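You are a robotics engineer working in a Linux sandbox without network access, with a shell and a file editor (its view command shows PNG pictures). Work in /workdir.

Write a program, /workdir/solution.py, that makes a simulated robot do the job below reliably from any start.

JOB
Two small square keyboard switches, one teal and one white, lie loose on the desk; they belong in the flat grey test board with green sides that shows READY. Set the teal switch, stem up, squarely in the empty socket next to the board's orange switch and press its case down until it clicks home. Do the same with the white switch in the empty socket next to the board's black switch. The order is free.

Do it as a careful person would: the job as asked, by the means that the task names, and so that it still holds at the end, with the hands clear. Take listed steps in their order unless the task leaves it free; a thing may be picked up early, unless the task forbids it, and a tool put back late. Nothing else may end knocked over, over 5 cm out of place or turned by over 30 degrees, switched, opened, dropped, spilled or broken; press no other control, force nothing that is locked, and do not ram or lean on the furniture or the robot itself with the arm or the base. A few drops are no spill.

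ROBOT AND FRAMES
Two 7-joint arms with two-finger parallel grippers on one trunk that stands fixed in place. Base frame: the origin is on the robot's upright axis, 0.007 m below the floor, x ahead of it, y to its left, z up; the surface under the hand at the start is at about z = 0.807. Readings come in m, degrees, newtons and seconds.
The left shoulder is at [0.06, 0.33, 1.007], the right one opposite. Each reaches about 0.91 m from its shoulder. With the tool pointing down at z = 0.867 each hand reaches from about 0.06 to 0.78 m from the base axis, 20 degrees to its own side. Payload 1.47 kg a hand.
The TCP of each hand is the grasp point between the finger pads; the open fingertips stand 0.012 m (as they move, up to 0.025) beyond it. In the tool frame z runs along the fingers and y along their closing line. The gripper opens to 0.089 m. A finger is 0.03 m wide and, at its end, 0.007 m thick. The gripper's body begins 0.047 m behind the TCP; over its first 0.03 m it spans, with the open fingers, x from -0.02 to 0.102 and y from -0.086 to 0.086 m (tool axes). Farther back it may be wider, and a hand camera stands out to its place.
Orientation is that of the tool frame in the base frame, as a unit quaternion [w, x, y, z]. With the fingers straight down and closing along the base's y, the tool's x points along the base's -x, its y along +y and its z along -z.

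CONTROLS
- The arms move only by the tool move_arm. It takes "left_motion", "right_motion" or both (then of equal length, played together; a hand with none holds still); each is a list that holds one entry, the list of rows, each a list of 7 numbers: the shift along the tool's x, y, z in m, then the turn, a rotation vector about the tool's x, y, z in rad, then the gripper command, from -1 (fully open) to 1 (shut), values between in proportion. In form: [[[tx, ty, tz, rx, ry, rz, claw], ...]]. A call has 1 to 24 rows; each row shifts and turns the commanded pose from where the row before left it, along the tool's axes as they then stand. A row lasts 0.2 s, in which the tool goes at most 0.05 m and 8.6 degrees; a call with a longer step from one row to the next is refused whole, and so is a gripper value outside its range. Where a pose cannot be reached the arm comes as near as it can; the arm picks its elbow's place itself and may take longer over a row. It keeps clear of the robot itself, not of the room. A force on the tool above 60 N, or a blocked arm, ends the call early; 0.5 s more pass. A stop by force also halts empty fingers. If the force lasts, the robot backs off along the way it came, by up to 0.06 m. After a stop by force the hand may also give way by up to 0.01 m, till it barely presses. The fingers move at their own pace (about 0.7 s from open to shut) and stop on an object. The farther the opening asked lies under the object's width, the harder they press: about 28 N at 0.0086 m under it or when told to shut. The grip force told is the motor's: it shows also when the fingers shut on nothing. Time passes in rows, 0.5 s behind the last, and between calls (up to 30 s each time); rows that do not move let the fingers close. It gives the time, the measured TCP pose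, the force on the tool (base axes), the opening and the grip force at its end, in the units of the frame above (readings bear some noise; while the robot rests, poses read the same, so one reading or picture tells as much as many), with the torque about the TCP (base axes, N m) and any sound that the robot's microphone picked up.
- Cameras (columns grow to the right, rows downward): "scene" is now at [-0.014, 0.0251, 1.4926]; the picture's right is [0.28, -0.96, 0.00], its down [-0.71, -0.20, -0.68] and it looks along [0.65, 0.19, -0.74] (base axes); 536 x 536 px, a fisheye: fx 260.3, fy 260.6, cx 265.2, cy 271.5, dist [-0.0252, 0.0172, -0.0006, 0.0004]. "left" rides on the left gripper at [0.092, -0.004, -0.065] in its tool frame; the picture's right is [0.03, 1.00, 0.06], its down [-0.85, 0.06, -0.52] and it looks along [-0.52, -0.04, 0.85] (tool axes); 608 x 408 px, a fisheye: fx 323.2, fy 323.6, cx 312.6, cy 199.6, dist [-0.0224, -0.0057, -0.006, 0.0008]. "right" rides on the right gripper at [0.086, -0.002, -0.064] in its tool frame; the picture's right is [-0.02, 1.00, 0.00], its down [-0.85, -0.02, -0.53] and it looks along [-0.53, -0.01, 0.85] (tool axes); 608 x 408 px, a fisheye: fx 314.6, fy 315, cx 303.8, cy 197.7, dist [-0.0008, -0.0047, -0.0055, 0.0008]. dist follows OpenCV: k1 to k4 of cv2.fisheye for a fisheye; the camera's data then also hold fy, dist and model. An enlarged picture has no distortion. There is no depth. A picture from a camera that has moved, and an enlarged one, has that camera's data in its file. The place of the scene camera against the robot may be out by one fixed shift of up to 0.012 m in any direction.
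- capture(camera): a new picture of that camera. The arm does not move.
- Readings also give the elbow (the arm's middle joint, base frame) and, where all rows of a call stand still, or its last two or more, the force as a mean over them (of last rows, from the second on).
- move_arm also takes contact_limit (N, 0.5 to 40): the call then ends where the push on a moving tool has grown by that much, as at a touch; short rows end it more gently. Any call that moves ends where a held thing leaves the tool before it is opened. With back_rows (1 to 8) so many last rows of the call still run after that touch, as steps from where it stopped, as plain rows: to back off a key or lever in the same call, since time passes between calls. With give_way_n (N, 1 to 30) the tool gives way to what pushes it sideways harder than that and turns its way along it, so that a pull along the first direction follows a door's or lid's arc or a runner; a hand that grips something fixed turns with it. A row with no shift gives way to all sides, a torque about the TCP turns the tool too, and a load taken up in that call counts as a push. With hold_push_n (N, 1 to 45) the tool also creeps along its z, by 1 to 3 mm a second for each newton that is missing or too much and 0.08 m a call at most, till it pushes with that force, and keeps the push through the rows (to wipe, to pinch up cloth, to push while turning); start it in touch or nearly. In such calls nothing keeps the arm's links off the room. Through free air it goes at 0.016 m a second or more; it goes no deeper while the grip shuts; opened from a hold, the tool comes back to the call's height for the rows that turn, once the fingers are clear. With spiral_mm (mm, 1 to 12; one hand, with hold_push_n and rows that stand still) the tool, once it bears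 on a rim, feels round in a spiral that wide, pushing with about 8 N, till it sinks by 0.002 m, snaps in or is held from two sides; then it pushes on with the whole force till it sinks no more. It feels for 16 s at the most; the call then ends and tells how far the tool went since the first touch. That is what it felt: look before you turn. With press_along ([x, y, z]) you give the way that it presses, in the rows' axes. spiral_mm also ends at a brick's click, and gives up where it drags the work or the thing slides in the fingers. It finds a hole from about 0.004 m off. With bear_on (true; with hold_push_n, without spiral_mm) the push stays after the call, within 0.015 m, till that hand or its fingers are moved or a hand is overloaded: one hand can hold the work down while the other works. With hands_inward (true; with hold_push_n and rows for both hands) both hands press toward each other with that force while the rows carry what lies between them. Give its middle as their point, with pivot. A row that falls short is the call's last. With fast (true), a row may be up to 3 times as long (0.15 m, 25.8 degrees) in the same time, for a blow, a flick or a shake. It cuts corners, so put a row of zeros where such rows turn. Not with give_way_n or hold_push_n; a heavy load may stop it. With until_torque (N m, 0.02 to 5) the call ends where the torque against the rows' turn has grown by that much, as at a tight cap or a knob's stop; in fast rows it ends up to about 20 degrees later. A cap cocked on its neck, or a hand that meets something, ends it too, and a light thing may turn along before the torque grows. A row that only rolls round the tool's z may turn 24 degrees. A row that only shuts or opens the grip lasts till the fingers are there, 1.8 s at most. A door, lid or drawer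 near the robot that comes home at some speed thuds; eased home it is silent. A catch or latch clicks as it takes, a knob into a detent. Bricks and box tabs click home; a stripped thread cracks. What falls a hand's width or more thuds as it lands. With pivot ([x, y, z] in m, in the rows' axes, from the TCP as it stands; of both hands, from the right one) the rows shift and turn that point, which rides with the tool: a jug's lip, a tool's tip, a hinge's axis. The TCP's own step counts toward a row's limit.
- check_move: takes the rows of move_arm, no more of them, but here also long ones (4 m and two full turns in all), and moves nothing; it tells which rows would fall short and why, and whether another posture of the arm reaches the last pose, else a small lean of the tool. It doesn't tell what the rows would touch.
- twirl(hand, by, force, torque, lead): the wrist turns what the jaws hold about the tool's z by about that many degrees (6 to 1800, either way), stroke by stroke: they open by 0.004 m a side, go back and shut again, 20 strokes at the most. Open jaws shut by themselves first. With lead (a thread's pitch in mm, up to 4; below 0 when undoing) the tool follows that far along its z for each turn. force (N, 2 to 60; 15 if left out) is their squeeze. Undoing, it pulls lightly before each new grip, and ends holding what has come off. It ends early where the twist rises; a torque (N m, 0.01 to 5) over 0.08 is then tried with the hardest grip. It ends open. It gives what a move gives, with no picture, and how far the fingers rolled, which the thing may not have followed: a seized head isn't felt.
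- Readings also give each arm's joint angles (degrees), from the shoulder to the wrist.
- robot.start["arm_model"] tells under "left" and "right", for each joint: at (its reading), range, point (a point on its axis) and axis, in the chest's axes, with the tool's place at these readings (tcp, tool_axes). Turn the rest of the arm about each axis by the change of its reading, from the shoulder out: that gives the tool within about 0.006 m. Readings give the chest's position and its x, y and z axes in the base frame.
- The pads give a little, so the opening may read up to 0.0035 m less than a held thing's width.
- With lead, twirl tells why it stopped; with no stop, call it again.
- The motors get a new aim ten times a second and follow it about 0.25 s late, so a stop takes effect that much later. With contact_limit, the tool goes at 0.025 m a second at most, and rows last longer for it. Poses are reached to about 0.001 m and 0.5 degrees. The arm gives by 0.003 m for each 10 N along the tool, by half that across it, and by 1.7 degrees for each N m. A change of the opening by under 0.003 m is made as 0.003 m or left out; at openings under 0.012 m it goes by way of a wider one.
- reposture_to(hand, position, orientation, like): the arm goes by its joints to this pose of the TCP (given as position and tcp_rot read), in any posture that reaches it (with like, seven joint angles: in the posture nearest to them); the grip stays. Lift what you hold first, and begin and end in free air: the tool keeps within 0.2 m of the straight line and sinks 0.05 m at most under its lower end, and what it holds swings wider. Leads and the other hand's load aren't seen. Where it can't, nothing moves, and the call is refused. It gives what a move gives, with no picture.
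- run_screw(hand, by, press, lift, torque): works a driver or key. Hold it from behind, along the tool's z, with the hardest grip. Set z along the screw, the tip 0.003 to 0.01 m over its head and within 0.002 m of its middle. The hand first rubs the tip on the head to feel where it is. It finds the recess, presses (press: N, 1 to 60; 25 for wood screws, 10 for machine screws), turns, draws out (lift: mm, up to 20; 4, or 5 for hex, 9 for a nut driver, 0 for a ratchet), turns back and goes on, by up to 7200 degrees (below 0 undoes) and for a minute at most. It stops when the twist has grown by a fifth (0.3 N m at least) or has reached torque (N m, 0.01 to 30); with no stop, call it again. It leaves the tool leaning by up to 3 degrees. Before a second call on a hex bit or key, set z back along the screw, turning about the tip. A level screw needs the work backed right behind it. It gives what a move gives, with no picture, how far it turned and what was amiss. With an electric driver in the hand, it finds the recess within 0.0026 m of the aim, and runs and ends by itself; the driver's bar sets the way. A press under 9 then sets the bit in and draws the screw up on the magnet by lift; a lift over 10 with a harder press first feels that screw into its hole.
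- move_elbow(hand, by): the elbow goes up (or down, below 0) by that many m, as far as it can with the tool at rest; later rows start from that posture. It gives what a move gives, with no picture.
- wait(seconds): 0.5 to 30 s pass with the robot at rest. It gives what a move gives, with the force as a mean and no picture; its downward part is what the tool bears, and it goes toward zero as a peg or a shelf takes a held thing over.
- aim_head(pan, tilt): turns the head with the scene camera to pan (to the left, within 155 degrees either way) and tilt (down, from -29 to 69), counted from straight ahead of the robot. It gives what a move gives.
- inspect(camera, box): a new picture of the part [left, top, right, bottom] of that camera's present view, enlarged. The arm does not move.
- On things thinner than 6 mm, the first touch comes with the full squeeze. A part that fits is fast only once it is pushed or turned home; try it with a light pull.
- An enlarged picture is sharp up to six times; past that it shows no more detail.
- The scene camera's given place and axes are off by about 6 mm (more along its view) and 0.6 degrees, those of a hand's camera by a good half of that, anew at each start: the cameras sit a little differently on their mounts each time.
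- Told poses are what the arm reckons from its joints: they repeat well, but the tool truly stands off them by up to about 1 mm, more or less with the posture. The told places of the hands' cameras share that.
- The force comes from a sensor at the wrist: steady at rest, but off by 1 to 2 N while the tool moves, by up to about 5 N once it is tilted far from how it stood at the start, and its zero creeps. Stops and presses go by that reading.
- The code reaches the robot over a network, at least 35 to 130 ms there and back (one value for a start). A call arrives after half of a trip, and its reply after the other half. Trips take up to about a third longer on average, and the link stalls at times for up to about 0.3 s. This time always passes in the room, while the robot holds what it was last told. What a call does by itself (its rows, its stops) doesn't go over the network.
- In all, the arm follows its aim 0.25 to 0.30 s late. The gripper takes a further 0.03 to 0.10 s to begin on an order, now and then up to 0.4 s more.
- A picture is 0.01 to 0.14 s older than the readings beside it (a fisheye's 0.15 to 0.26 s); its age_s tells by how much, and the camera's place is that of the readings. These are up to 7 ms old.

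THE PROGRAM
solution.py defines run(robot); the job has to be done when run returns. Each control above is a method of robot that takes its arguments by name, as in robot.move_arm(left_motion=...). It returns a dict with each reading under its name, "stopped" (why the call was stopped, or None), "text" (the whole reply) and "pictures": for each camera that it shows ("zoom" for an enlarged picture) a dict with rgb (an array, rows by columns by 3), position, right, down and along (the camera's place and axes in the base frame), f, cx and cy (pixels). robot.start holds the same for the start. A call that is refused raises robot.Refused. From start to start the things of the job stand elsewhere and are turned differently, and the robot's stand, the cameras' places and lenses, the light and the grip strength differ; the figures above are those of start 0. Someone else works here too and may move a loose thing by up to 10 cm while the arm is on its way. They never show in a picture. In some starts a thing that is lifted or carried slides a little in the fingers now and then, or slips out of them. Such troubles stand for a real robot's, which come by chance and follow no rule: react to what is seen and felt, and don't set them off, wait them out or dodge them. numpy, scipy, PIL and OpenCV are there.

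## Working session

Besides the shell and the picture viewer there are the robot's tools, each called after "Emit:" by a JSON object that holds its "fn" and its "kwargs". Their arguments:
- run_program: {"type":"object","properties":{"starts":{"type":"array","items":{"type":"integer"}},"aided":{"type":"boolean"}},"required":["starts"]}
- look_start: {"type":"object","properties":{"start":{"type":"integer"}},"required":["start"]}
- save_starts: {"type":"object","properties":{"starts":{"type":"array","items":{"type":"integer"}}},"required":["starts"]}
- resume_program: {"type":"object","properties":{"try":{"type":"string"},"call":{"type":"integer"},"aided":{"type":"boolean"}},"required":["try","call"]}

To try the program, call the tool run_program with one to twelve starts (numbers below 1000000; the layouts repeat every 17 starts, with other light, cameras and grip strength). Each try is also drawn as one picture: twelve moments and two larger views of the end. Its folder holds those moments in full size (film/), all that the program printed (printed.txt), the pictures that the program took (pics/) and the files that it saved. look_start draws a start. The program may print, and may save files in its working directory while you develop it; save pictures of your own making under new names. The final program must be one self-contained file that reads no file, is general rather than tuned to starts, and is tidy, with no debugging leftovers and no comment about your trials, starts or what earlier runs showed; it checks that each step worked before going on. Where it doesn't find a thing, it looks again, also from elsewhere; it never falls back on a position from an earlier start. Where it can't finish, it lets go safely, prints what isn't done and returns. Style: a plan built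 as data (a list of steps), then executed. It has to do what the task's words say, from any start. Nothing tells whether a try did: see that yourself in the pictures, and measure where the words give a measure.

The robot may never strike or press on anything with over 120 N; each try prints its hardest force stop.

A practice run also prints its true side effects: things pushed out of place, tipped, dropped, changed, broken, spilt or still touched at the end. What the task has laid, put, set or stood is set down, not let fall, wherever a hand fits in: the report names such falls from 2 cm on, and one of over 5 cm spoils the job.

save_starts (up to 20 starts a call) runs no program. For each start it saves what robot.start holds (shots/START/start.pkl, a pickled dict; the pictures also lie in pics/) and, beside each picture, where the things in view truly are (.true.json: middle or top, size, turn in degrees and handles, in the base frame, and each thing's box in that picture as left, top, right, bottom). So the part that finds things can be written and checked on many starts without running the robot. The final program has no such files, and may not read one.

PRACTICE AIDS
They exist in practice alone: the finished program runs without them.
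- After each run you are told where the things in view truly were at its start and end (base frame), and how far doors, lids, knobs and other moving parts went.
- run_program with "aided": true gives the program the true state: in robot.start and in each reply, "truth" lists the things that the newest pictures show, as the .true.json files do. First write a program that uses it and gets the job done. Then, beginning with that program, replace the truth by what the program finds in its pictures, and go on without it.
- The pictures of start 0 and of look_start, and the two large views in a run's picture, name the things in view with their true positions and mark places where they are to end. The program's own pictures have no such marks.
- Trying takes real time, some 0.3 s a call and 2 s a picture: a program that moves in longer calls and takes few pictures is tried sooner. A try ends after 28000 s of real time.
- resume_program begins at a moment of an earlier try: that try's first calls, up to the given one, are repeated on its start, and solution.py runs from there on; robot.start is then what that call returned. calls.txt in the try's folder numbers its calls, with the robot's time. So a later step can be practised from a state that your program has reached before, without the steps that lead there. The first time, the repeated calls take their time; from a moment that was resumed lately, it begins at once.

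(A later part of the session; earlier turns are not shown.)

View /workdir/dev/sheet_scene0.png

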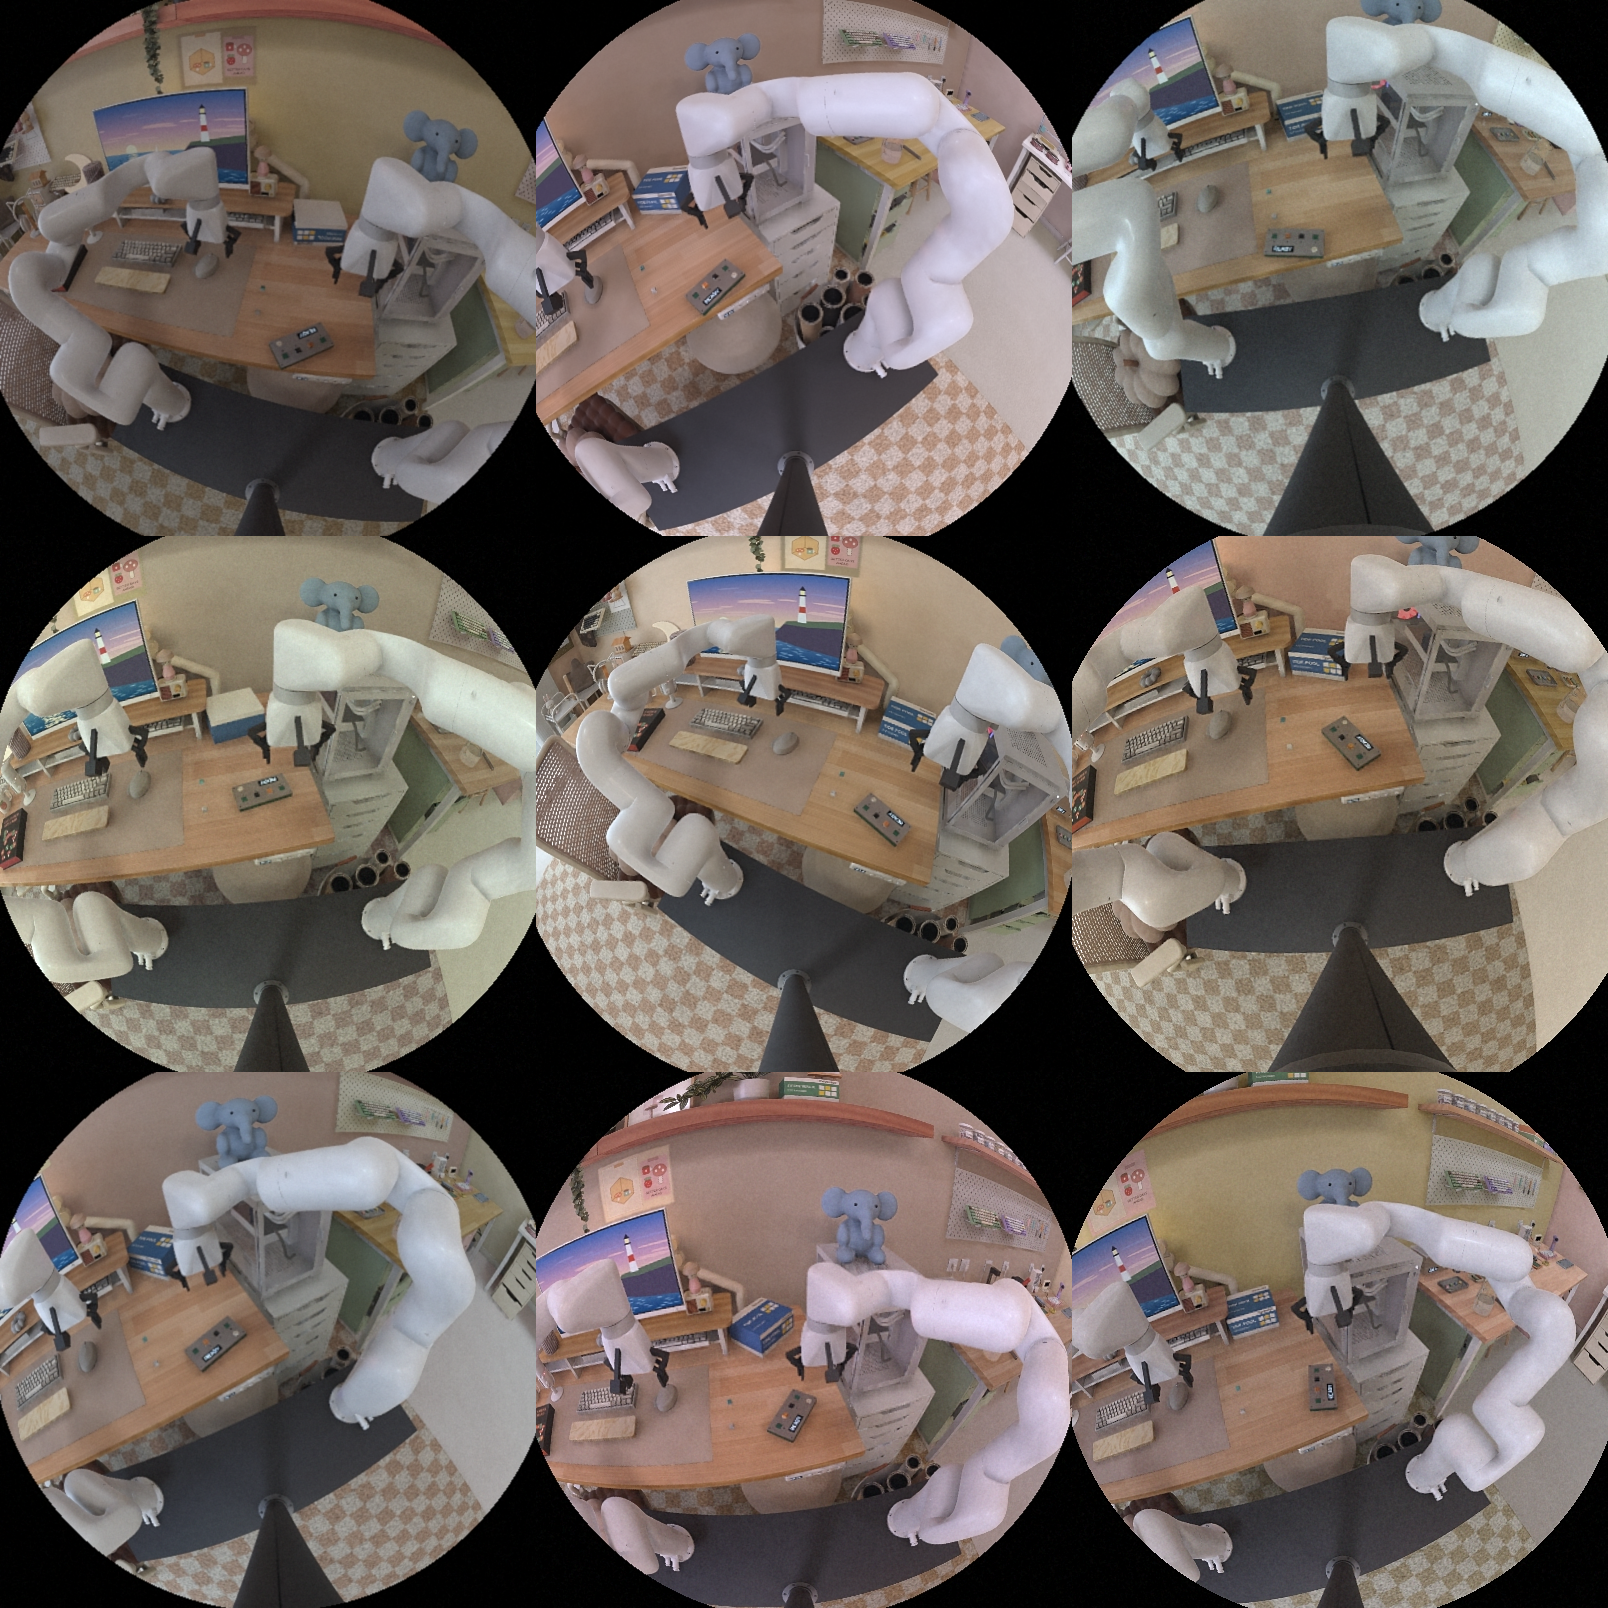

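View /workdir/dev/sheet_right0.png

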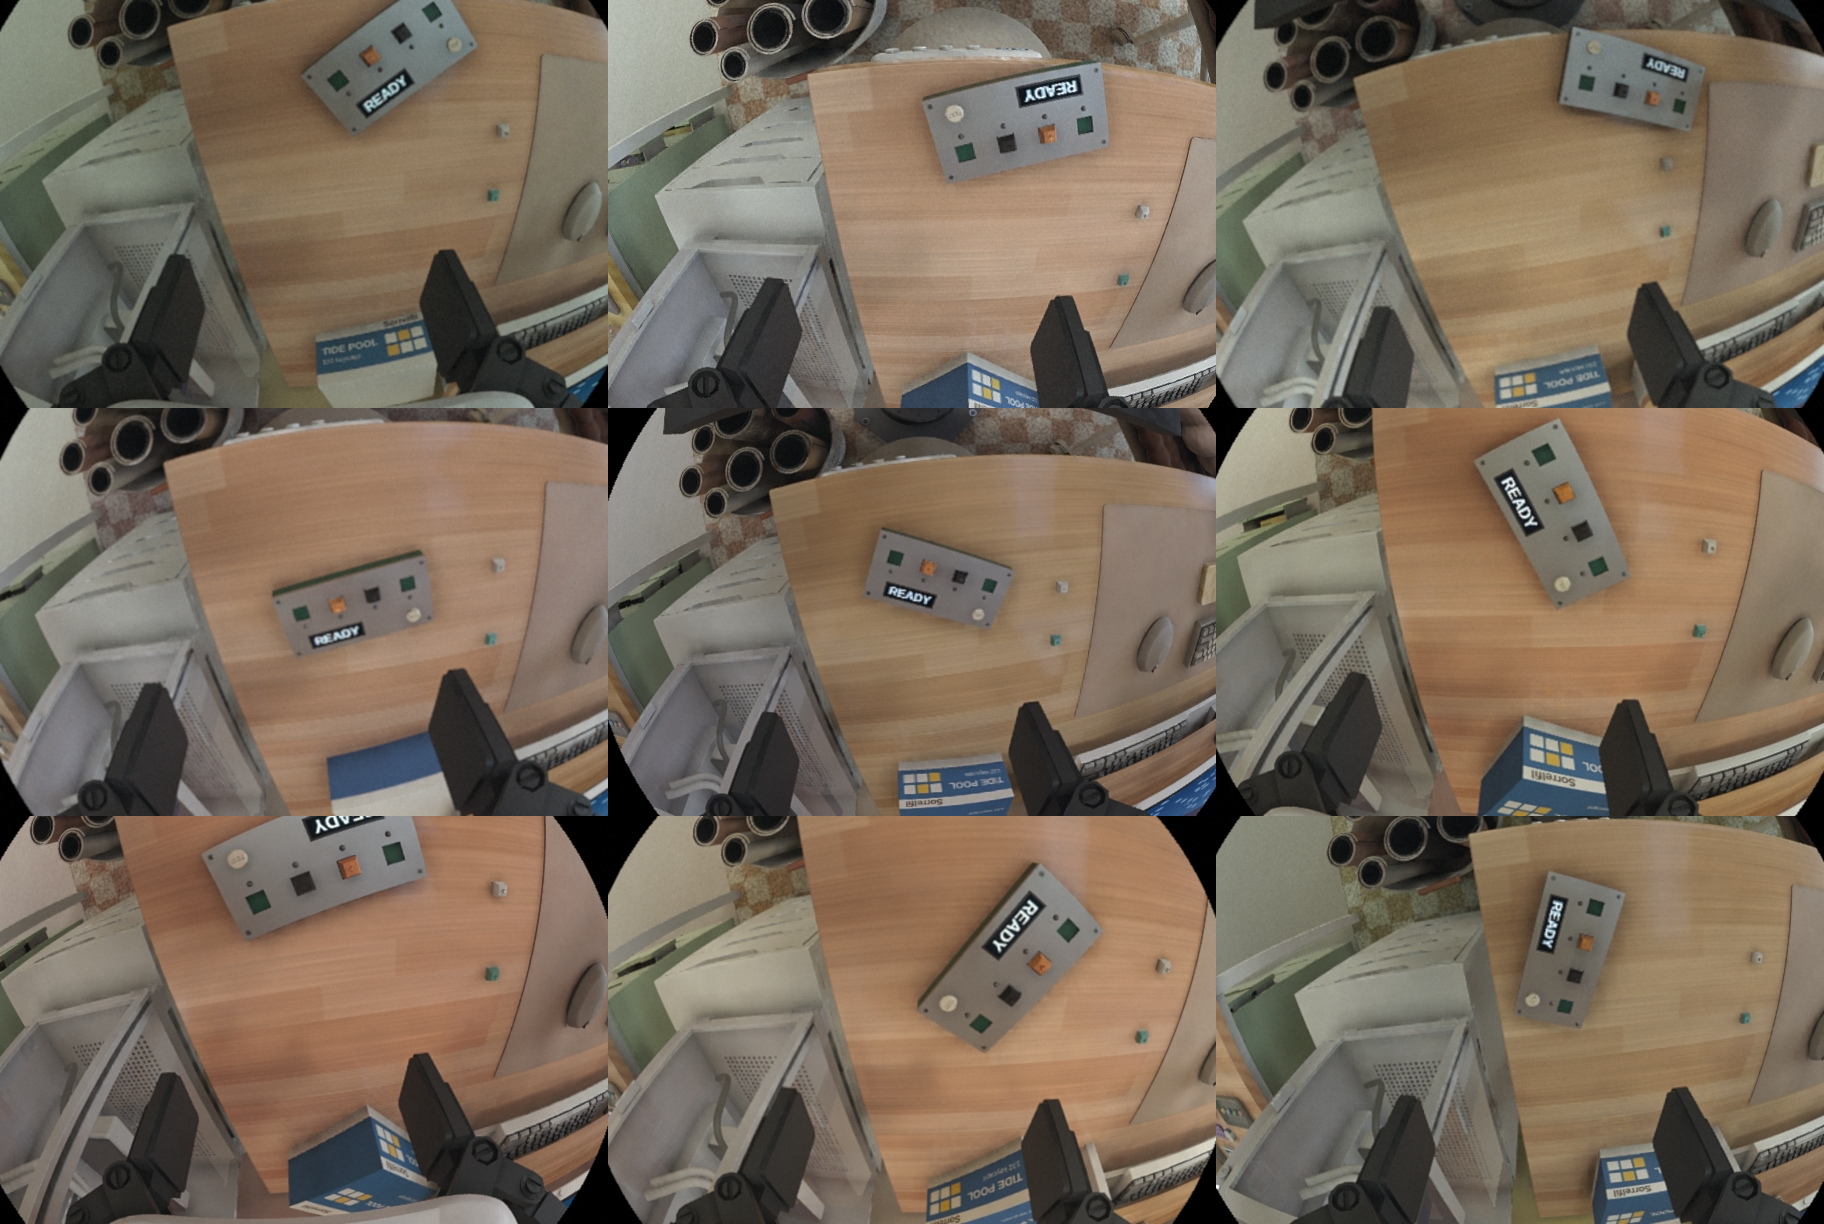

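```bash
cd /workdir; cat > dev/lib0.py <<'E'
import numpy as np, pickle
from scipy.spatial.transform import Rotation as Rot
def quat(q): return Rot.from_quat([q[1],q[2],q[3],q[0]]).as_matrix()
DOWN=np.diag([-1.,1,-1])
def Rz(d): return Rot.from_euler('z',d,degrees=True).as_matrix()
def down(yaw,pitch=0): return Rz(yaw)@DOWN@Rot.from_euler('y',pitch,degrees=True).as_matrix()
class Arm:
    def __init__(s,robot,side):
        s.robot=robot; s.side=side; s.last=robot.start; s.claw=-1; s.n=0
    @property
    def p(s): return np.array(s.last[s.side+'_position'])
    @property
    def R(s): return quat(s.last[s.side+'_tcp_rot'])
    def show(s,tag=''):
        r=s.last;h=s.side
        print(tag,r['time'],r[h+'_position'],r[h+'_tcp_rot'],'F',r[h+'_ft_force'],'T',r[h+'_wrist_torque'],'w',r[h+'_grip_width'],r[h+'_grip_force'],r['stopped'])
    def rows(s,rows,**k):
        s.last=s.robot.move_arm(**{s.side+'_motion':[[list(map(float,r)) for r in rows]]},**k); return s.last
    def go(s,p,R=None,claw=None,step=0.04,**k):
        if claw is not None: s.claw=claw
        R0=s.R;p0=s.p
        if R is None: R=R0
        rv=Rot.from_matrix(R0.T@R).as_rotvec()
        n=max(1,int(np.ceil(max(np.linalg.norm(p-p0)/step,np.degrees(np.linalg.norm(rv))/8))))
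        rows=[]
        for i in range(n):
            Ri=R0@Rot.from_rotvec(rv*i/n).as_matrix()
            rows.append([*(Ri.T@(p-p0)/n),*(rv/n),s.claw])
        for i in range(0,n,24): s.rows(rows[i:i+24],**k)
        return s.last
def dump(name,r): pickle.dump(r,open(name+'.pkl','wb'))
def project(pic,P):
    d=np.atleast_2d(P)-pic['position']
    x,y,z=d@pic['right'],d@pic['down'],d@pic['along']
    if pic.get('model')=='fisheye':
        r=np.hypot(x,y)+1e-12;t=np.arctan2(r,z);k=pic['dist']
        s=t*(1+k[0]*t**2+k[1]*t**4+k[2]*t**6+k[3]*t**8)/r
    else: s=1/z
    return np.stack([pic['cx']+pic['f']*x*s,pic['cy']+pic.get('fy',pic['f'])*y*s],-1)
E
cat dev/lib0.py > solution.py; cat >> solution.py <<'E'
def zoom(a,P,half,name):
    pic=a.last['pictures'][a.side]
    u,v=project(pic,P)[0]
    r=a.robot.inspect(camera=a.side,box=[int(u-half),int(v-half),int(u+half),int(v+half)])
    z=r['pictures']['zoom']
    print(name,u,v,{k:(x if k!='rgb' else x.shape) for k,x in z.items()})
    dump(name,r); return r
def run(robot):
    T=robot.start['truth']; print(T if not isinstance(T,list) else T[:2])
    a=Arm(robot,'right')
    board=np.array([0.328,0.012,0.827]); white=np.array([0.405,0.168,0.815]); teal=np.array([0.499,0.18,0.815])
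    l=Arm(robot,'left'); l.go(np.array([0.35,0.45,1.1])); l.show('left'); print(l.last['text'])
    B=Rz(129)
    a.go(board+[0.02,0,0.12],down(39)); a.show('board'); dump('b0',a.last)
    r=zoom(a,board,190,'zb'); print(r['text'])
    for i,x in enumerate([-0.06,-0.02,0.02,0.06]):
        s=board+B@[x,0.015,0]
        a.go(s+[0,0,0.05],down(39)); a.show('sock'); dump(f's{i}',a.last)
        zoom(a,s+[0,0,0.003],50,f'zs{i}')
    for n,s in [('white',white),('teal',teal)]:
        a.go(s+[0,0,0.06],down(10)); a.show(n)
        a.go(s+[0,0,0.03],down(10)); a.show(n); dump(n,a.last)
        zoom(a,s,50,'z'+n)
        a.go(s+[-0.05,0,0.03],down(10)); a.show(n)
        zoom(a,s,50,'zfar'+n)
        a.go(s+[0.07,0,0.04],down(10)); a.show(n)
        zoom(a,s,50,'ztop'+n)
E
```

```text
(no output)
```

Emit:
{"fn": "run_program", "kwargs": {"starts": [0], "aided": true}}

```text
start 0: the program crashed; ended at 4 s after 2 calls; force stops 0; side effects: none; picture: runs/003_start0/film.png
truly, at the start (base frame, m): hot-swap board middle [0.328, 0.012, 0.817], turned 129.0 degrees; mouse middle [0.534, 0.405, 0.83], turned -95.0 degrees; mouse scroll wheel middle [0.563, 0.396, 0.837], turned to 0.0 degrees (shut 0.0, open 360.0); hot-swap switch middle [0.499, 0.18, 0.815], turned -84.0 degrees; hot-swap switch middle [0.405, 0.168, 0.815], turned -80.0 degrees; hot-swap switch middle [0.33, -0.013, 0.831], turned 129.0 degrees; hot-swap switch middle [0.304, 0.018, 0.831], turned 129.0 degrees; hot-swap board test button middle [0.31, 0.075, 0.829], slid to -0.0 (shut 0.0, open 0.002); desk keyboard second control key middle [0.507, 0.549, 0.836], slid to -0.0 (shut 0.0, open 0.004); desk keyboard second shift key middle [0.523, 0.566, 0.836], slid to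 -0.0 (shut 0.0, open 0.004); desk keyboard menu key middle [0.503, 0.573, 0.836], slid to -0.0 (shut 0.0, open 0.004); desk keyboard enter key middle [0.543, 0.565, 0.836], slid to -0.0 (shut 0.0, open 0.004); desk keyboard backslash key middle [0.563, 0.56, 0.836], slid to -0.0 (shut 0.0, open 0.004); desk down button middle [0.264, -0.087, 0.744], slid to -0.0 (shut 0.0, open 0.002); desk sitting height button middle [0.267, -0.116, 0.744], slid to -0.0 (shut 0.0, open 0.002); desk up button middle [0.26, -0.058, 0.744], slid to -0.0 (shut 0.0, open 0.002)
truly, at the end (base frame, m): hot-swap board middle [0.328, 0.012, 0.817], turned 129.0 degrees; hot-swap switch middle [0.33, -0.013, 0.831], turned 129.0 degrees; hot-swap switch middle [0.304, 0.018, 0.831], turned 129.0 degrees; hot-swap board test button middle [0.31, 0.075, 0.829], slid to -0.0 (shut 0.0, open 0.002); hot-swap switch middle [0.405, 0.168, 0.815], turned -80.0 degrees; desk up button middle [0.26, -0.058, 0.744], slid to -0.0 (shut 0.0, open 0.002); desk down button middle [0.264, -0.087, 0.744], slid to -0.0 (shut 0.0, open 0.002); desk sitting height button middle [0.267, -0.116, 0.744], slid to -0.0 (shut 0.0, open 0.002); hot-swap switch middle [0.499, 0.18, 0.815], turned -84.0 degrees; desk standing height button middle [0.271, -0.145, 0.744], slid to -0.0 (shut 0.0, open 0.002); desk keyboard second control key middle [0.507, 0.549, 0.836], slid to -0.0 (shut 0.0, open 0.004); desk keyboard menu key middle [0.503, 0.573, 0.836], slid to -0.0 (shut 0.0, open 0.004); mouse middle [0.534, 0.405, 0.83], turned -95.0 degrees; desk keyboard second shift key middle [0.523, 0.566, 0.836], slid to -0.0 (shut 0.0, open 0.004); desk keyboard function key middle [0.499, 0.596, 0.836], slid to -0.0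 (shut 0.0, open 0.004); desk keyboard second alt key middle [0.496, 0.62, 0.836], slid to -0.0 (shut 0.0, open 0.004)
truly, parts that move: mouse scroll wheel turns from 0 (shut) to 360 (open) degrees: 0 at the start, 0 to 0 on the way, 0 at the end; hot-swap board test button slides from 0 (shut) to 2 (open) mm: -0 at the start, -0 to -0 on the way, -0 at the end; desk keyboard second control key slides from 0 (shut) to 4 (open) mm: -0 at the start, -0 to -0 on the way, -0 at the end; desk keyboard second shift key slides from 0 (shut) to 4 (open) mm: -0 at the start, -0 to -0 on the way, -0 at the end; desk keyboard menu key slides from 0 (shut) to 4 (open) mm: -0 at the start, -0 to -0 on the way, -0 at the end; desk keyboard enter key slides from 0 (shut) to 4 (open) mm: -0 at the start, -0 to -0 on the way, -0 at the end; desk keyboard backslash key slides from 0 (shut) to 4 (open) mm: -0 at the start, -0 to -0 on the way, -0 at the end; desk down button slides from 0 (shut) to 2 (open) mm: -0 at the start, -0 to -0 on the way, -0 at the end
[{'name': 'hot-swap board', 'centre': [0.328, 0.012, 0.817], 'size': [0.17, 0.085, 0.02], 'yaw': 129.0, 'tilt': 0, 'foot_top_z': [0.807, 0.827]}, {'name': 'mouse', 'centre': [0.534, 0.405, 0.83], 'size': [0.093, 0.119, 0.04], 'yaw': -95.0, 'tilt': 0, 'foot_top_z': [0.81, 0.85]}]
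left 1.6 [0.3498, 0.4502, 1.1] [0.001, -0.001, 1.0, -0.001] F [0.0, 0.1, -0.2] T [0.0, 0.01, -0.01] w 0.0887 0.1 None
time: 1.6
left_position: [0.3498, 0.4502, 1.1]
left_tcp_rot: [0.001, -0.001, 1.0, -0.001]
left_ft_force: [0.0, 0.1, -0.2]
left_wrist_torque: [0.0, 0.01, -0.01]
left_grip_width: 0.0887
left_grip_force: 0.1
left_joint angles: [68.3, -66.5, -42.8, 119.1, -42.6, 113.0, -151.8]
left_elbow: [0.0001, 0.5789, 1.1589]
right_position: [0.3843, -0.0751, 1.0659]
right_tcp_rot: [0.0, 0.0, 1.0, 0.0]
right_ft_force: [-0.1, 0.2, 0.2]
right_wrist_torque: [-0.03, -0.01, -0.01]
right_grip_width: 0.0887
right_grip_force: 0.0
right_joint angles: [42.2, -13.0, -3.6, 114.3, -0.8, 78.7, -141.1]
right_elbow: [0.0509, -0.3421, 1.304]
left joints allow a turn about the tool's z of: [60.0, -360.0]
chest position: [-0.0004, 0.0001, 1.0068]
chest axes: [[1.0, 0.0001, 0.0], [-0.0001, 1.0, 0.0], [0.0, 0.0, 1.0]]
head pan, tilt: [15.9, 47.3]
board 3.5 [0.3478, 0.0129, 0.9467] [0.0, -0.334, 0.943, 0.001] F [-0.2, 0.9, 0.2] T [-0.11, -0.03, 0.0] w 0.0887 0.0 None
Traceback (most recent call last):
  File "solution.py", line 54, in run
    r=zoom(a,board,190,'zb'); print(r['text'])
  File "solution.py", line 41, in zoom
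    pic=a.last['pictures'][a.side]
        ~~~~~~~~~~~~~~~~~~^^^^^^^^
KeyError: 'right'
```

```bash
cd /workdir; python3 - <<'E'
s=open('solution.py').read()
s=s.replace("    pic=a.last['pictures'][a.side]\n","    c=a.robot.capture(camera=a.side); dump('c'+name,c); pic=c['pictures'][a.side]\n")
open('solution.py','w').write(s)
E
```

```text
(no output)
```

Emit:
{"fn": "run_program", "kwargs": {"starts": [0], "aided": true}}

```text
start 0: the program crashed; ended at 4 s after 4 calls; force stops 0; side effects: none; picture: runs/004_start0/film.png
truly, at the start (base frame, m): hot-swap board middle [0.328, 0.012, 0.817], turned 129.0 degrees; mouse middle [0.534, 0.405, 0.83], turned -95.0 degrees; mouse scroll wheel middle [0.563, 0.396, 0.837], turned to 0.0 degrees (shut 0.0, open 360.0); hot-swap switch middle [0.499, 0.18, 0.815], turned -84.0 degrees; hot-swap switch middle [0.405, 0.168, 0.815], turned -80.0 degrees; hot-swap switch middle [0.33, -0.013, 0.831], turned 129.0 degrees; hot-swap switch middle [0.304, 0.018, 0.831], turned 129.0 degrees; hot-swap board test button middle [0.31, 0.075, 0.829], slid to -0.0 (shut 0.0, open 0.002); desk keyboard second control key middle [0.507, 0.549, 0.836], slid to -0.0 (shut 0.0, open 0.004); desk keyboard second shift key middle [0.523, 0.566, 0.836], slid to -0.0 (shut 0.0, open 0.004); desk keyboard menu key middle [0.503, 0.573, 0.836], slid to -0.0 (shut 0.0, open 0.004); desk keyboard enter key middle [0.543, 0.565, 0.836], slid to -0.0 (shut 0.0, open 0.004); desk keyboard backslash key middle [0.563, 0.56, 0.836], slid to -0.0 (shut 0.0, open 0.004); desk down button middle [0.264, -0.087, 0.744], slid to -0.0 (shut 0.0, open 0.002); desk sitting height button middle [0.267, -0.116, 0.744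], slid to -0.0 (shut 0.0, open 0.002); desk up button middle [0.26, -0.058, 0.744], slid to -0.0 (shut 0.0, open 0.002)
truly, at the end (base frame, m): hot-swap board middle [0.328, 0.012, 0.817], turned 129.0 degrees; hot-swap switch middle [0.33, -0.013, 0.831], turned 129.0 degrees; hot-swap switch middle [0.304, 0.018, 0.831], turned 129.0 degrees; hot-swap board test button middle [0.31, 0.075, 0.829], slid to -0.0 (shut 0.0, open 0.002); hot-swap switch middle [0.405, 0.168, 0.815], turned -80.0 degrees; desk up button middle [0.26, -0.058, 0.744], slid to -0.0 (shut 0.0, open 0.002); desk down button middle [0.264, -0.087, 0.744], slid to -0.0 (shut 0.0, open 0.002); desk sitting height button middle [0.267, -0.116, 0.744], slid to -0.0 (shut 0.0, open 0.002); hot-swap switch middle [0.499, 0.18, 0.815], turned -84.0 degrees; desk standing height button middle [0.271, -0.145, 0.744], slid to -0.0 (shut 0.0, open 0.002); desk keyboard second control key middle [0.507, 0.549, 0.836], slid to -0.0 (shut 0.0, open 0.004); desk keyboard menu key middle [0.503, 0.573, 0.836], slid to -0.0 (shut 0.0, open 0.004); mouse middle [0.534, 0.405, 0.83], turned -95.0 degrees; desk keyboard second shift key middle [0.523, 0.566, 0.836], slid to -0.0 (shut 0.0, open 0.004); desk keyboard function key middle [0.499, 0.596, 0.836], slid to -0.0 (shut 0.0, open 0.004); desk keyboard second alt key middle [0.496, 0.62, 0.836], slid to -0.0 (shut 0.0, open 0.004)
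truly, parts that move: mouse scroll wheel turns from 0 (shut) to 360 (open) degrees: 0 at the start, 0 to 0 on the way, 0 at the end; hot-swap board test button slides from 0 (shut) to 2 (open) mm: -0 at the start, -0 to -0 on the way, -0 at the end; desk keyboard second control key slides from 0 (shut) to 4 (open) mm: -0 at the start, -0 to -0 on the way, -0 at the end; desk keyboard second shift key slides from 0 (shut) to 4 (open) mm: -0 at the start, -0 to -0 on the way, -0 at the end; desk keyboard menu key slides from 0 (shut) to 4 (open) mm: -0 at the start, -0 to -0 on the way, -0 at the end; desk keyboard enter key slides from 0 (shut) to 4 (open) mm: -0 at the start, -0 to -0 on the way, -0 at the end; desk keyboard backslash key slides from 0 (shut) to 4 (open) mm: -0 at the start, -0 to -0 on the way, -0 at the end; desk down button slides from 0 (shut) to 2 (open) mm: -0 at the start, -0 to -0 on the way, -0 at the end
[{'name': 'hot-swap board', 'centre': [0.328, 0.012, 0.817], 'size': [0.17, 0.085, 0.02], 'yaw': 129.0, 'tilt': 0, 'foot_top_z': [0.807, 0.827]}, {'name': 'mouse', 'centre': [0.534, 0.405, 0.83], 'size': [0.093, 0.119, 0.04], 'yaw': -95.0, 'tilt': 0, 'foot_top_z': [0.81, 0.85]}]
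left 1.6 [0.3502, 0.4498, 1.1001] [0.001, 0.0, 1.0, -0.001] F [-0.4, -0.2, -0.3] T [0.04, -0.07, 0.0] w 0.0887 0.1 None
time: 1.6
left_position: [0.3502, 0.4498, 1.1001]
left_tcp_rot: [0.001, 0.0, 1.0, -0.001]
left_ft_force: [-0.4, -0.2, -0.3]
left_wrist_torque: [0.04, -0.07, 0.0]
left_grip_width: 0.0887
left_grip_force: 0.1
left_joint angles: [68.5, -66.5, -42.8, 119.1, -42.6, 113.0, -151.7]
left_elbow: [0.0001, 0.5789, 1.1589]
right_position: [0.3843, -0.0751, 1.0659]
right_tcp_rot: [0.0, 0.0, 1.0, 0.0]
right_ft_force: [0.1, 0.2, -0.1]
right_wrist_torque: [-0.04, 0.01, 0.0]
right_grip_width: 0.0887
right_grip_force: 0.0
right_joint angles: [42.2, -13.0, -3.6, 114.3, -0.8, 78.7, -141.1]
right_elbow: [0.0509, -0.3421, 1.304]
left joints allow a turn about the tool's z of: [60.0, -360.0]
chest position: [-0.0003, 0.0001, 1.0068]
chest axes: [[1.0, 0.0001, 0.0], [-0.0001, 1.0, 0.0], [0.0, 0.0, 1.0]]
head pan, tilt: [15.9, 47.3]
board 3.2 [0.3486, 0.0129, 0.947] [-0.001, -0.333, 0.943, -0.001] F [0.0, 0.9, 0.3] T [-0.12, -0.02, 0.01] w 0.0887 0.0 None
Traceback (most recent call last):
  File "solution.py", line 54, in run
    r=zoom(a,board,190,'zb'); print(r['text'])
  File "solution.py", line 43, in zoom
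    r=a.robot.inspect(camera=a.side,box=[int(u-half),int(v-half),int(u+half),int(v+half)])
Refused: -54 is not a number from 0 to 408
```

```bash
cd /workdir; python3 - <<'E'
s=open('solution.py').read()
s=s.replace("    u,v=project(pic,P)[0]\n","    u,v=project(pic,P)[0]; u=np.clip(u,half,608-half); v=np.clip(v,half,408-half)\n")
s=s.replace("; print(l.last['text'])","").replace("; print(T if not isinstance(T,list) else T[:2])","")
open('solution.py','w').write(s)
E
```

```text
(no output)
```

Emit:
{"fn": "run_program", "kwargs": {"starts": [0], "aided": true}}

```text
start 0: the program ran to its end; ended at 19 s after 36 calls; force stops 0; side effects: none; picture: runs/005_start0/film.png
truly, at the start (base frame, m): hot-swap board middle [0.328, 0.012, 0.817], turned 129.0 degrees; mouse middle [0.534, 0.405, 0.83], turned -95.0 degrees; mouse scroll wheel middle [0.563, 0.396, 0.837], turned to 0.0 degrees (shut 0.0, open 360.0); hot-swap switch middle [0.499, 0.18, 0.815], turned -84.0 degrees; hot-swap switch middle [0.405, 0.168, 0.815], turned -80.0 degrees; hot-swap switch middle [0.33, -0.013, 0.831], turned 129.0 degrees; hot-swap switch middle [0.304, 0.018, 0.831], turned 129.0 degrees; hot-swap board test button middle [0.31, 0.075, 0.829], slid to -0.0 (shut 0.0, open 0.002); desk keyboard second control key middle [0.507, 0.549, 0.836], slid to -0.0 (shut 0.0, open 0.004); desk keyboard second shift key middle [0.523, 0.566, 0.836], slid to -0.0 (shut 0.0, open 0.004); desk keyboard menu key middle [0.503, 0.573, 0.836], slid to -0.0 (shut 0.0, open 0.004); desk keyboard enter key middle [0.543, 0.565, 0.836], slid to -0.0 (shut 0.0, open 0.004); desk keyboard backslash key middle [0.563, 0.56, 0.836], slid to -0.0 (shut 0.0, open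 0.004); desk down button middle [0.264, -0.087, 0.744], slid to -0.0 (shut 0.0, open 0.002); desk sitting height button middle [0.267, -0.116, 0.744], slid to -0.0 (shut 0.0, open 0.002); desk up button middle [0.26, -0.058, 0.744], slid to -0.0 (shut 0.0, open 0.002)
truly, at the end (base frame, m): 
truly, parts that move: mouse scroll wheel turns from 0 (shut) to 360 (open) degrees: 0 at the start, 0 to 0 on the way, 0 at the end; hot-swap board test button slides from 0 (shut) to 2 (open) mm: -0 at the start, -0 to -0 on the way, -0 at the end; desk keyboard second control key slides from 0 (shut) to 4 (open) mm: -0 at the start, -0 to -0 on the way, -0 at the end; desk keyboard second shift key slides from 0 (shut) to 4 (open) mm: -0 at the start, -0 to -0 on the way, -0 at the end; desk keyboard menu key slides from 0 (shut) to 4 (open) mm: -0 at the start, -0 to -0 on the way, -0 at the end; desk keyboard enter key slides from 0 (shut) to 4 (open) mm: -0 at the start, -0 to -0 on the way, -0 at the end; desk keyboard backslash key slides from 0 (shut) to 4 (open) mm: -0 at the start, -0 to -0 on the way, -0 at the end; desk down button slides from 0 (shut) to 2 (open) mm: -0 at the start, -0 to -0 on the way, -0 at the end
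ay([0.32  , 0.1519, 0.9095]), 'right': array([-0.1552,  0.9879,  0.0015]), 'down': array([0.8356, 0.1304, 0.5336]), 'along': array([ 0.5269,  0.0841, -0.8457]), 'f': 1819.4, 'cx': 271.7, 'cy': -31.1, 'age_s': 0.216, 'rgb': (608, 608, 3)}
white 12.4 [0.3558, 0.1677, 0.8452] [0.002, -0.086, 0.996, 0.002] F [0.3, 0.3, -0.2] T [-0.04, 0.05, 0.0] w 0.0887 0.0 None
zfarwhite 294.89144353737044 320.97081298774407 {'position': array([0.2708, 0.1515, 0.9104]), 'right': array([-0.1547,  0.988 ,  0.0017]), 'down': array([0.8351, 0.1298, 0.5344]), 'along': array([ 0.5277,  0.084 , -0.8452]), 'f': 1580.5, 'cx': 360.3, 'cy': -369.5, 'age_s': 0.205, 'rgb': (608, 608, 3)}
white 14.0 [0.4755, 0.1685, 0.8538] [-0.004, -0.088, 0.996, 0.0] F [0.2, 0.2, 0.1] T [-0.03, 0.02, 0.0] w 0.0887 0.2 None
ztopwhite 343.9221872032101 72.70669307826887 {'position': array([0.391 , 0.1523, 0.9197]), 'right': array([-1.582e-01,  9.874e-01,  2.000e-04]), 'down': array([0.8401, 0.1345, 0.5255]), 'along': array([ 0.5189,  0.0834, -0.8508]), 'f': 1520.5, 'cx': 83.7, 'cy': 980.8, 'age_s': 0.223, 'rgb': (608, 608, 3)}
teal 15.3 [0.4984, 0.1806, 0.876] [0.002, -0.088, 0.996, -0.003] F [0.1, 0.6, 0.3] T [-0.09, 0.02, 0.0] w 0.0887 0.2 None
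teal 16.2 [0.499, 0.1802, 0.8444] [0.001, -0.088, 0.996, 0.001] F [0.3, 0.6, -0.4] T [-0.1, 0.06, 0.01] w 0.0887 0.1 None
zteal 310.52064792118205 254.29552059447752 {'position': array([0.4145, 0.1637, 0.9093]), 'right': array([-1.579e-01,  9.875e-01,  5.000e-04]), 'down': array([0.8357, 0.1334, 0.5327]), 'along': array([ 0.526 ,  0.0846, -0.8463]), 'f': 1816.9, 'cx': 265.2, 'cy': -36.7, 'age_s': 0.215, 'rgb': (608, 608, 3)}
teal 17.5 [0.4491, 0.1797, 0.8458] [0.002, -0.088, 0.996, 0.002] F [0.7, 0.4, 0.0] T [-0.05, 0.12, -0.01] w 0.0887 0.0 None
zfarteal 294.8210673385766 322.3507220760842 {'position': array([0.3644, 0.1629, 0.9101]), 'right': array([-1.584e-01,  9.874e-01,  8.000e-04]), 'down': array([0.8352, 0.1335, 0.5336]), 'along': array([ 0.5268,  0.0851, -0.8458]), 'f': 1571.4, 'cx': 360.0, 'cy': -377.9, 'age_s': 0.218, 'rgb': (608, 608, 3)}
teal 19.1 [0.5636, 0.1801, 0.8543] [-0.003, -0.088, 0.996, 0.0] F [-0.2, 0.4, 0.2] T [-0.05, -0.02, 0.0] w 0.0887 0.1 None
ztopteal 344.1885331284398 89.27043137159906 {'position': array([0.4795, 0.1634, 0.9189]), 'right': array([-0.157 ,  0.9876, -0.0032]), 'down': array([0.8404, 0.1353, 0.5247]), 'along': array([ 0.5186,  0.0796, -0.8513]), 'f': 1595.4, 'cx': 72.1, 'cy': 908.6, 'age_s': 0.236, 'rgb': (608, 608, 3)}
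```

```bash
cd /workdir; ls runs/005_start0 runs/005_start0/*/; cut -c1-420 runs/005_start0/printed.txt | head -50; cat runs/005_start0/calls.txt | cut -c1-200 | head -20
python3 - <<'E'
import pickle,numpy as np,glob
from PIL import Image
D=glob.glob('/workdir/runs/005_start0/**/zb.pkl',recursive=True)[0][:-6]
L=lambda n:pickle.load(open(D+n+'.pkl','rb'))['pictures']['zoom']['rgb']
Image.fromarray(np.vstack([np.hstack([L(n) for n in r]) for r in [['zb','zs0','zs1'],['zs2','zs3','zs3']]])).save('dev/a.png')
Image.fromarray(np.vstack([np.hstack([L(n) for n in r]) for r in [['zwhite','zfarwhite','ztopwhite'],['zteal','zfarteal','ztopteal']]])).save('dev/b.png')
E
```

```text
runs/005_start0:
b0.pkl
calls.txt
czb.pkl
czfarteal.pkl
czfarwhite.pkl
czs0.pkl
czs1.pkl
czs2.pkl
czs3.pkl
czteal.pkl
cztopteal.pkl
cztopwhite.pkl
czwhite.pkl
film
film.png
pics
printed.txt
s0.pkl
s1.pkl
s2.pkl
s3.pkl
solution.py
teal.pkl
white.pkl
zb.pkl
zfarteal.pkl
zfarwhite.pkl
zs0.pkl
zs1.pkl
zs2.pkl
zs3.pkl
zteal.pkl
ztopteal.pkl
ztopwhite.pkl
zwhite.pkl

runs/005_start0/film/:
00_0s.png
01_0s.png
02_5s.png
03_5s.png
04_5s.png
05_10s.png
06_10s.png
07_15s.png
08_15s.png
09_15s.png
10_19s.png
11_19s.png

runs/005_start0/pics/:
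000_left.json
000_left.png
000_right.json
000_right.png
000_scene.json
000_scene.png
003_right.json
003_right.png
004_zoom.json
004_zoom.png
006_right.json
006_right.png
007_zoom.json
007_zoom.png
010_right.json
010_right.png
011_zoom.json
011_zoom.png
013_right.json
013_right.png
014_zoom.json
014_zoom.png
016_right.json
016_right.png
017_zoom.json
017_zoom.png
021_right.json
021_right.png
022_zoom.json
022_zoom.png
024_right.json
024_right.png
025_zoom.json
025_zoom.png
027_right.json
027_right.png
028_zoom.json
028_zoom.png
032_right.json
032_right.png
033_zoom.json
033_zoom.png
035_right.json
035_right.png
036_zoom.json
036_zoom.png
038_right.json
038_right.png
039_zoom.json
039_zoom.png
left 1.6 [0.3498, 0.4502, 1.1] [0.001, -0.001, 1.0, -0.001] F [0.0, 0.1, -0.2] T [0.0, 0.01, -0.01] w 0.0887 0.1 None
board 3.5 [0.3478, 0.0129, 0.9467] [0.0, -0.334, 0.943, 0.001] F [-0.2, 0.9, 0.2] T [-0.11, -0.03, 0.0] w 0.0887 0.0 None
zb 327.05361102333376 190.0 {'position': array([ 0.282 , -0.0426,  1.0114]), 'right': array([-6.151e-01,  7.885e-01,  7.000e-04]), 'down': array([0.6689, 0.5213, 0.5299]), 'along': array([ 0.4174,  0.3265, -0.848 ]), 'f': 352.6, 'cx': 253.4, 'cy': 321.3, 'age_s': 0.212, 'rgb': (608, 608, 3)}
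1.12 times; it has an f, cx and cy of its own
sock 4.9 [0.355, -0.0447, 0.8778] [0.0, -0.333, 0.943, 0.002] F [0.5, 0.4, 0.2] T [-0.05, 0.07, 0.01] w 0.0887 0.1 None
zs0 313.42130754532394 228.68195063237505 {'position': array([ 0.2886, -0.1007,  0.9416]), 'right': array([-0.6141,  0.7893,  0.0014]), 'down': array([0.67  , 0.5203, 0.5295]), 'along': array([ 0.4172,  0.3261, -0.8483]), 'f': 1854.0, 'cx': 246.7, 'cy': 118.2, 'age_s': 0.213, 'rgb': (608, 608, 3)}
sock 6.1 [0.3279, -0.013, 0.8763] [-0.001, -0.332, 0.943, -0.004] F [-0.2, 0.3, 0.1] T [-0.02, -0.05, -0.02] w 0.0887 0.0 None
zs1 309.3882453754552 230.4092473484057 {'position': array([ 0.2615, -0.0675,  0.942 ]), 'right': array([-0.614 ,  0.7892, -0.0079]), 'down': array([0.6684, 0.5252, 0.5266]), 'along': array([ 0.4198,  0.318 , -0.85  ]), 'f': 1854.0, 'cx': 271.5, 'cy': 105.8, 'age_s': 0.209, 'rgb': (608, 608, 3)}
sock 7.2 [0.3037, 0.0172, 0.8771] [-0.001, -0.336, 0.942, 0.0] F [0.3, 0.5, -0.3] T [-0.08, 0.05, 0.0] w 0.0887 0.1 None
zs2 310.5850425007881 228.97052693854462 {'position': array([ 0.2376, -0.0382,  0.9426]), 'right': array([-6.211e-01,  7.838e-01, -2.000e-04]), 'down': array([0.6651, 0.5272, 0.5289]), 'along': array([ 0.4146,  0.3284, -0.8487]), 'f': 1854.0, 'cx': 265.7, 'cy': 118.2, 'age_s': 0.232, 'rgb': (608, 608, 3)}
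sock 8.4 [0.2794, 0.0497, 0.8774] [0.004, -0.336, 0.942, 0.001] F [0.0, 0.6, 0.0] T [-0.08, 0.0, 0.0] w 0.0887 0.0 None
zs3 310.1334799302345 224.520979936189 {'position': array([ 0.2132, -0.0058,  0.9417]), 'right': array([-0.6191,  0.7853, -0.0022]), 'down': array([0.6618, 0.5232, 0.5369]), 'along': array([ 0.4228,  0.331 , -0.8436]), 'f': 1859.1, 'cx': 265.6, 'cy': 142.7, 'age_s': 0.232, 'rgb': (608, 608, 3)}
white 10.2 [0.4051, 0.1672, 0.874] [-0.004, -0.085, 0.996, -0.002] F [0.4, 0.6, 0.3] T [-0.09, 0.04, 0.0] w 0.0887 0.0 None
white 11.2 [0.4043, 0.1682, 0.8446] [0.002, -0.086, 0.996, 0.001] F [0.0, 0.4, 0.2] T [-0.05, -0.01, 0.0] w 0.0887 0.1 None
zwhite 309.12997567975333 253.75750317771434 {'position': array([0.32  , 0.1519, 0.9095]), 'right': array([-0.1552,  0.9879,  0.0015]), 'down': array([0.8356, 0.1304, 0.5336]), 'along': array([ 0.5269,  0.0841, -0.8457]), 'f': 1819.4, 'cx': 271.7, 'cy': -31.1, 'age_s': 0.216, 'rgb': (608, 608, 3)}
white 12.4 [0.3558, 0.1677, 0.8452] [0.002, -0.086, 0.996, 0.002] F [0.3, 0.3, -0.2] T [-0.04, 0.05, 0.0] w 0.0887 0.0 None
zfarwhite 294.89144353737044 320.97081298774407 {'position': array([0.2708, 0.1515, 0.9104]), 'right': array([-0.1547,  0.988 ,  0.0017]), 'down': array([0.8351, 0.1298, 0.5344]), 'along': array([ 0.5277,  0.084 , -0.8452]), 'f': 1580.5, 'cx': 360.3, 'cy': -369.5, 'age_s': 0.205, 'rgb': (608, 608, 3)}
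white 14.0 [0.4755, 0.1685, 0.8538] [-0.004, -0.088, 0.996, 0.0] F [0.2, 0.2, 0.1] T [-0.03, 0.02, 0.0] w 0.0887 0.2 None
ztopwhite 343.9221872032101 72.70669307826887 {'position': array([0.391 , 0.1523, 0.9197]), 'right': array([-1.582e-01,  9.874e-01,  2.000e-04]), 'down': array([0.8401, 0.1345, 0.5255]), 'along': array([ 0.5189,  0.0834, -0.8508]), 'f': 1520.5, 'cx': 83.7, 'cy': 980.8, 'age_s': 0.223, 'rgb': (608, 608, 3)}
teal 15.3 [0.4984, 0.1806, 0.876] [0.002, -0.088, 0.996, -0.003] F [0.1, 0.6, 0.3] T [-0.09, 0.02, 0.0] w 0.0887 0.2 None
teal 16.2 [0.499, 0.1802, 0.8444] [0.001, -0.088, 0.996, 0.001] F [0.3, 0.6, -0.4] T [-0.1, 0.06, 0.01] w 0.0887 0.1 None
zteal 310.52064792118205 254.29552059447752 {'position': array([0.4145, 0.1637, 0.9093]), 'right': array([-1.579e-01,  9.875e-01,  5.000e-04]), 'down': array([0.8357, 0.1334, 0.5327]), 'along': array([ 0.526 ,  0.0846, -0.8463]), 'f': 1816.9, 'cx': 265.2, 'cy': -36.7, 'age_s': 0.215, 'rgb': (608, 608, 3)}
teal 17.5 [0.4491, 0.1797, 0.8458] [0.002, -0.088, 0.996, 0.002] F [0.7, 0.4, 0.0] T [-0.05, 0.12, -0.01] w 0.0887 0.0 None
zfarteal 294.8210673385766 322.3507220760842 {'position': array([0.3644, 0.1629, 0.9101]), 'right': array([-1.584e-01,  9.874e-01,  8.000e-04]), 'down': array([0.8352, 0.1335, 0.5336]), 'along': array([ 0.5268,  0.0851, -0.8458]), 'f': 1571.4, 'cx': 360.0, 'cy': -377.9, 'age_s': 0.218, 'rgb': (608, 608, 3)}
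teal 19.1 [0.5636, 0.1801, 0.8543] [-0.003, -0.088, 0.996, 0.0] F [-0.2, 0.4, 0.2] T [-0.05, -0.02, 0.0] w 0.0887 0.1 None
ztopteal 344.1885331284398 89.27043137159906 {'position': array([0.4795, 0.1634, 0.9189]), 'right': array([-0.157 ,  0.9876, -0.0032]), 'down': array([0.8404, 0.1353, 0.5247]), 'along': array([ 0.5186,  0.0796, -0.8513]), 'f': 1595.4, 'cx': 72.1, 'cy': 908.6, 'age_s': 0.236, 'rgb': (608, 608, 3)}
1 1.6 s move_arm
2 3.5 s move_arm
3 3.5 s capture
4 3.6 s inspect
5 4.9 s move_arm
6 5.0 s capture
7 5.1 s inspect
8 6.1 s move_arm
9 6.2 s capture
10 6.3 s inspect
11 7.2 s move_arm
12 7.2 s capture
13 7.3 s inspect
14 8.4 s move_arm
15 8.5 s capture
16 8.6 s inspect
17 10.2 s move_arm
18 11.2 s move_arm
19 11.3 s capture
20 11.4 s inspect
```

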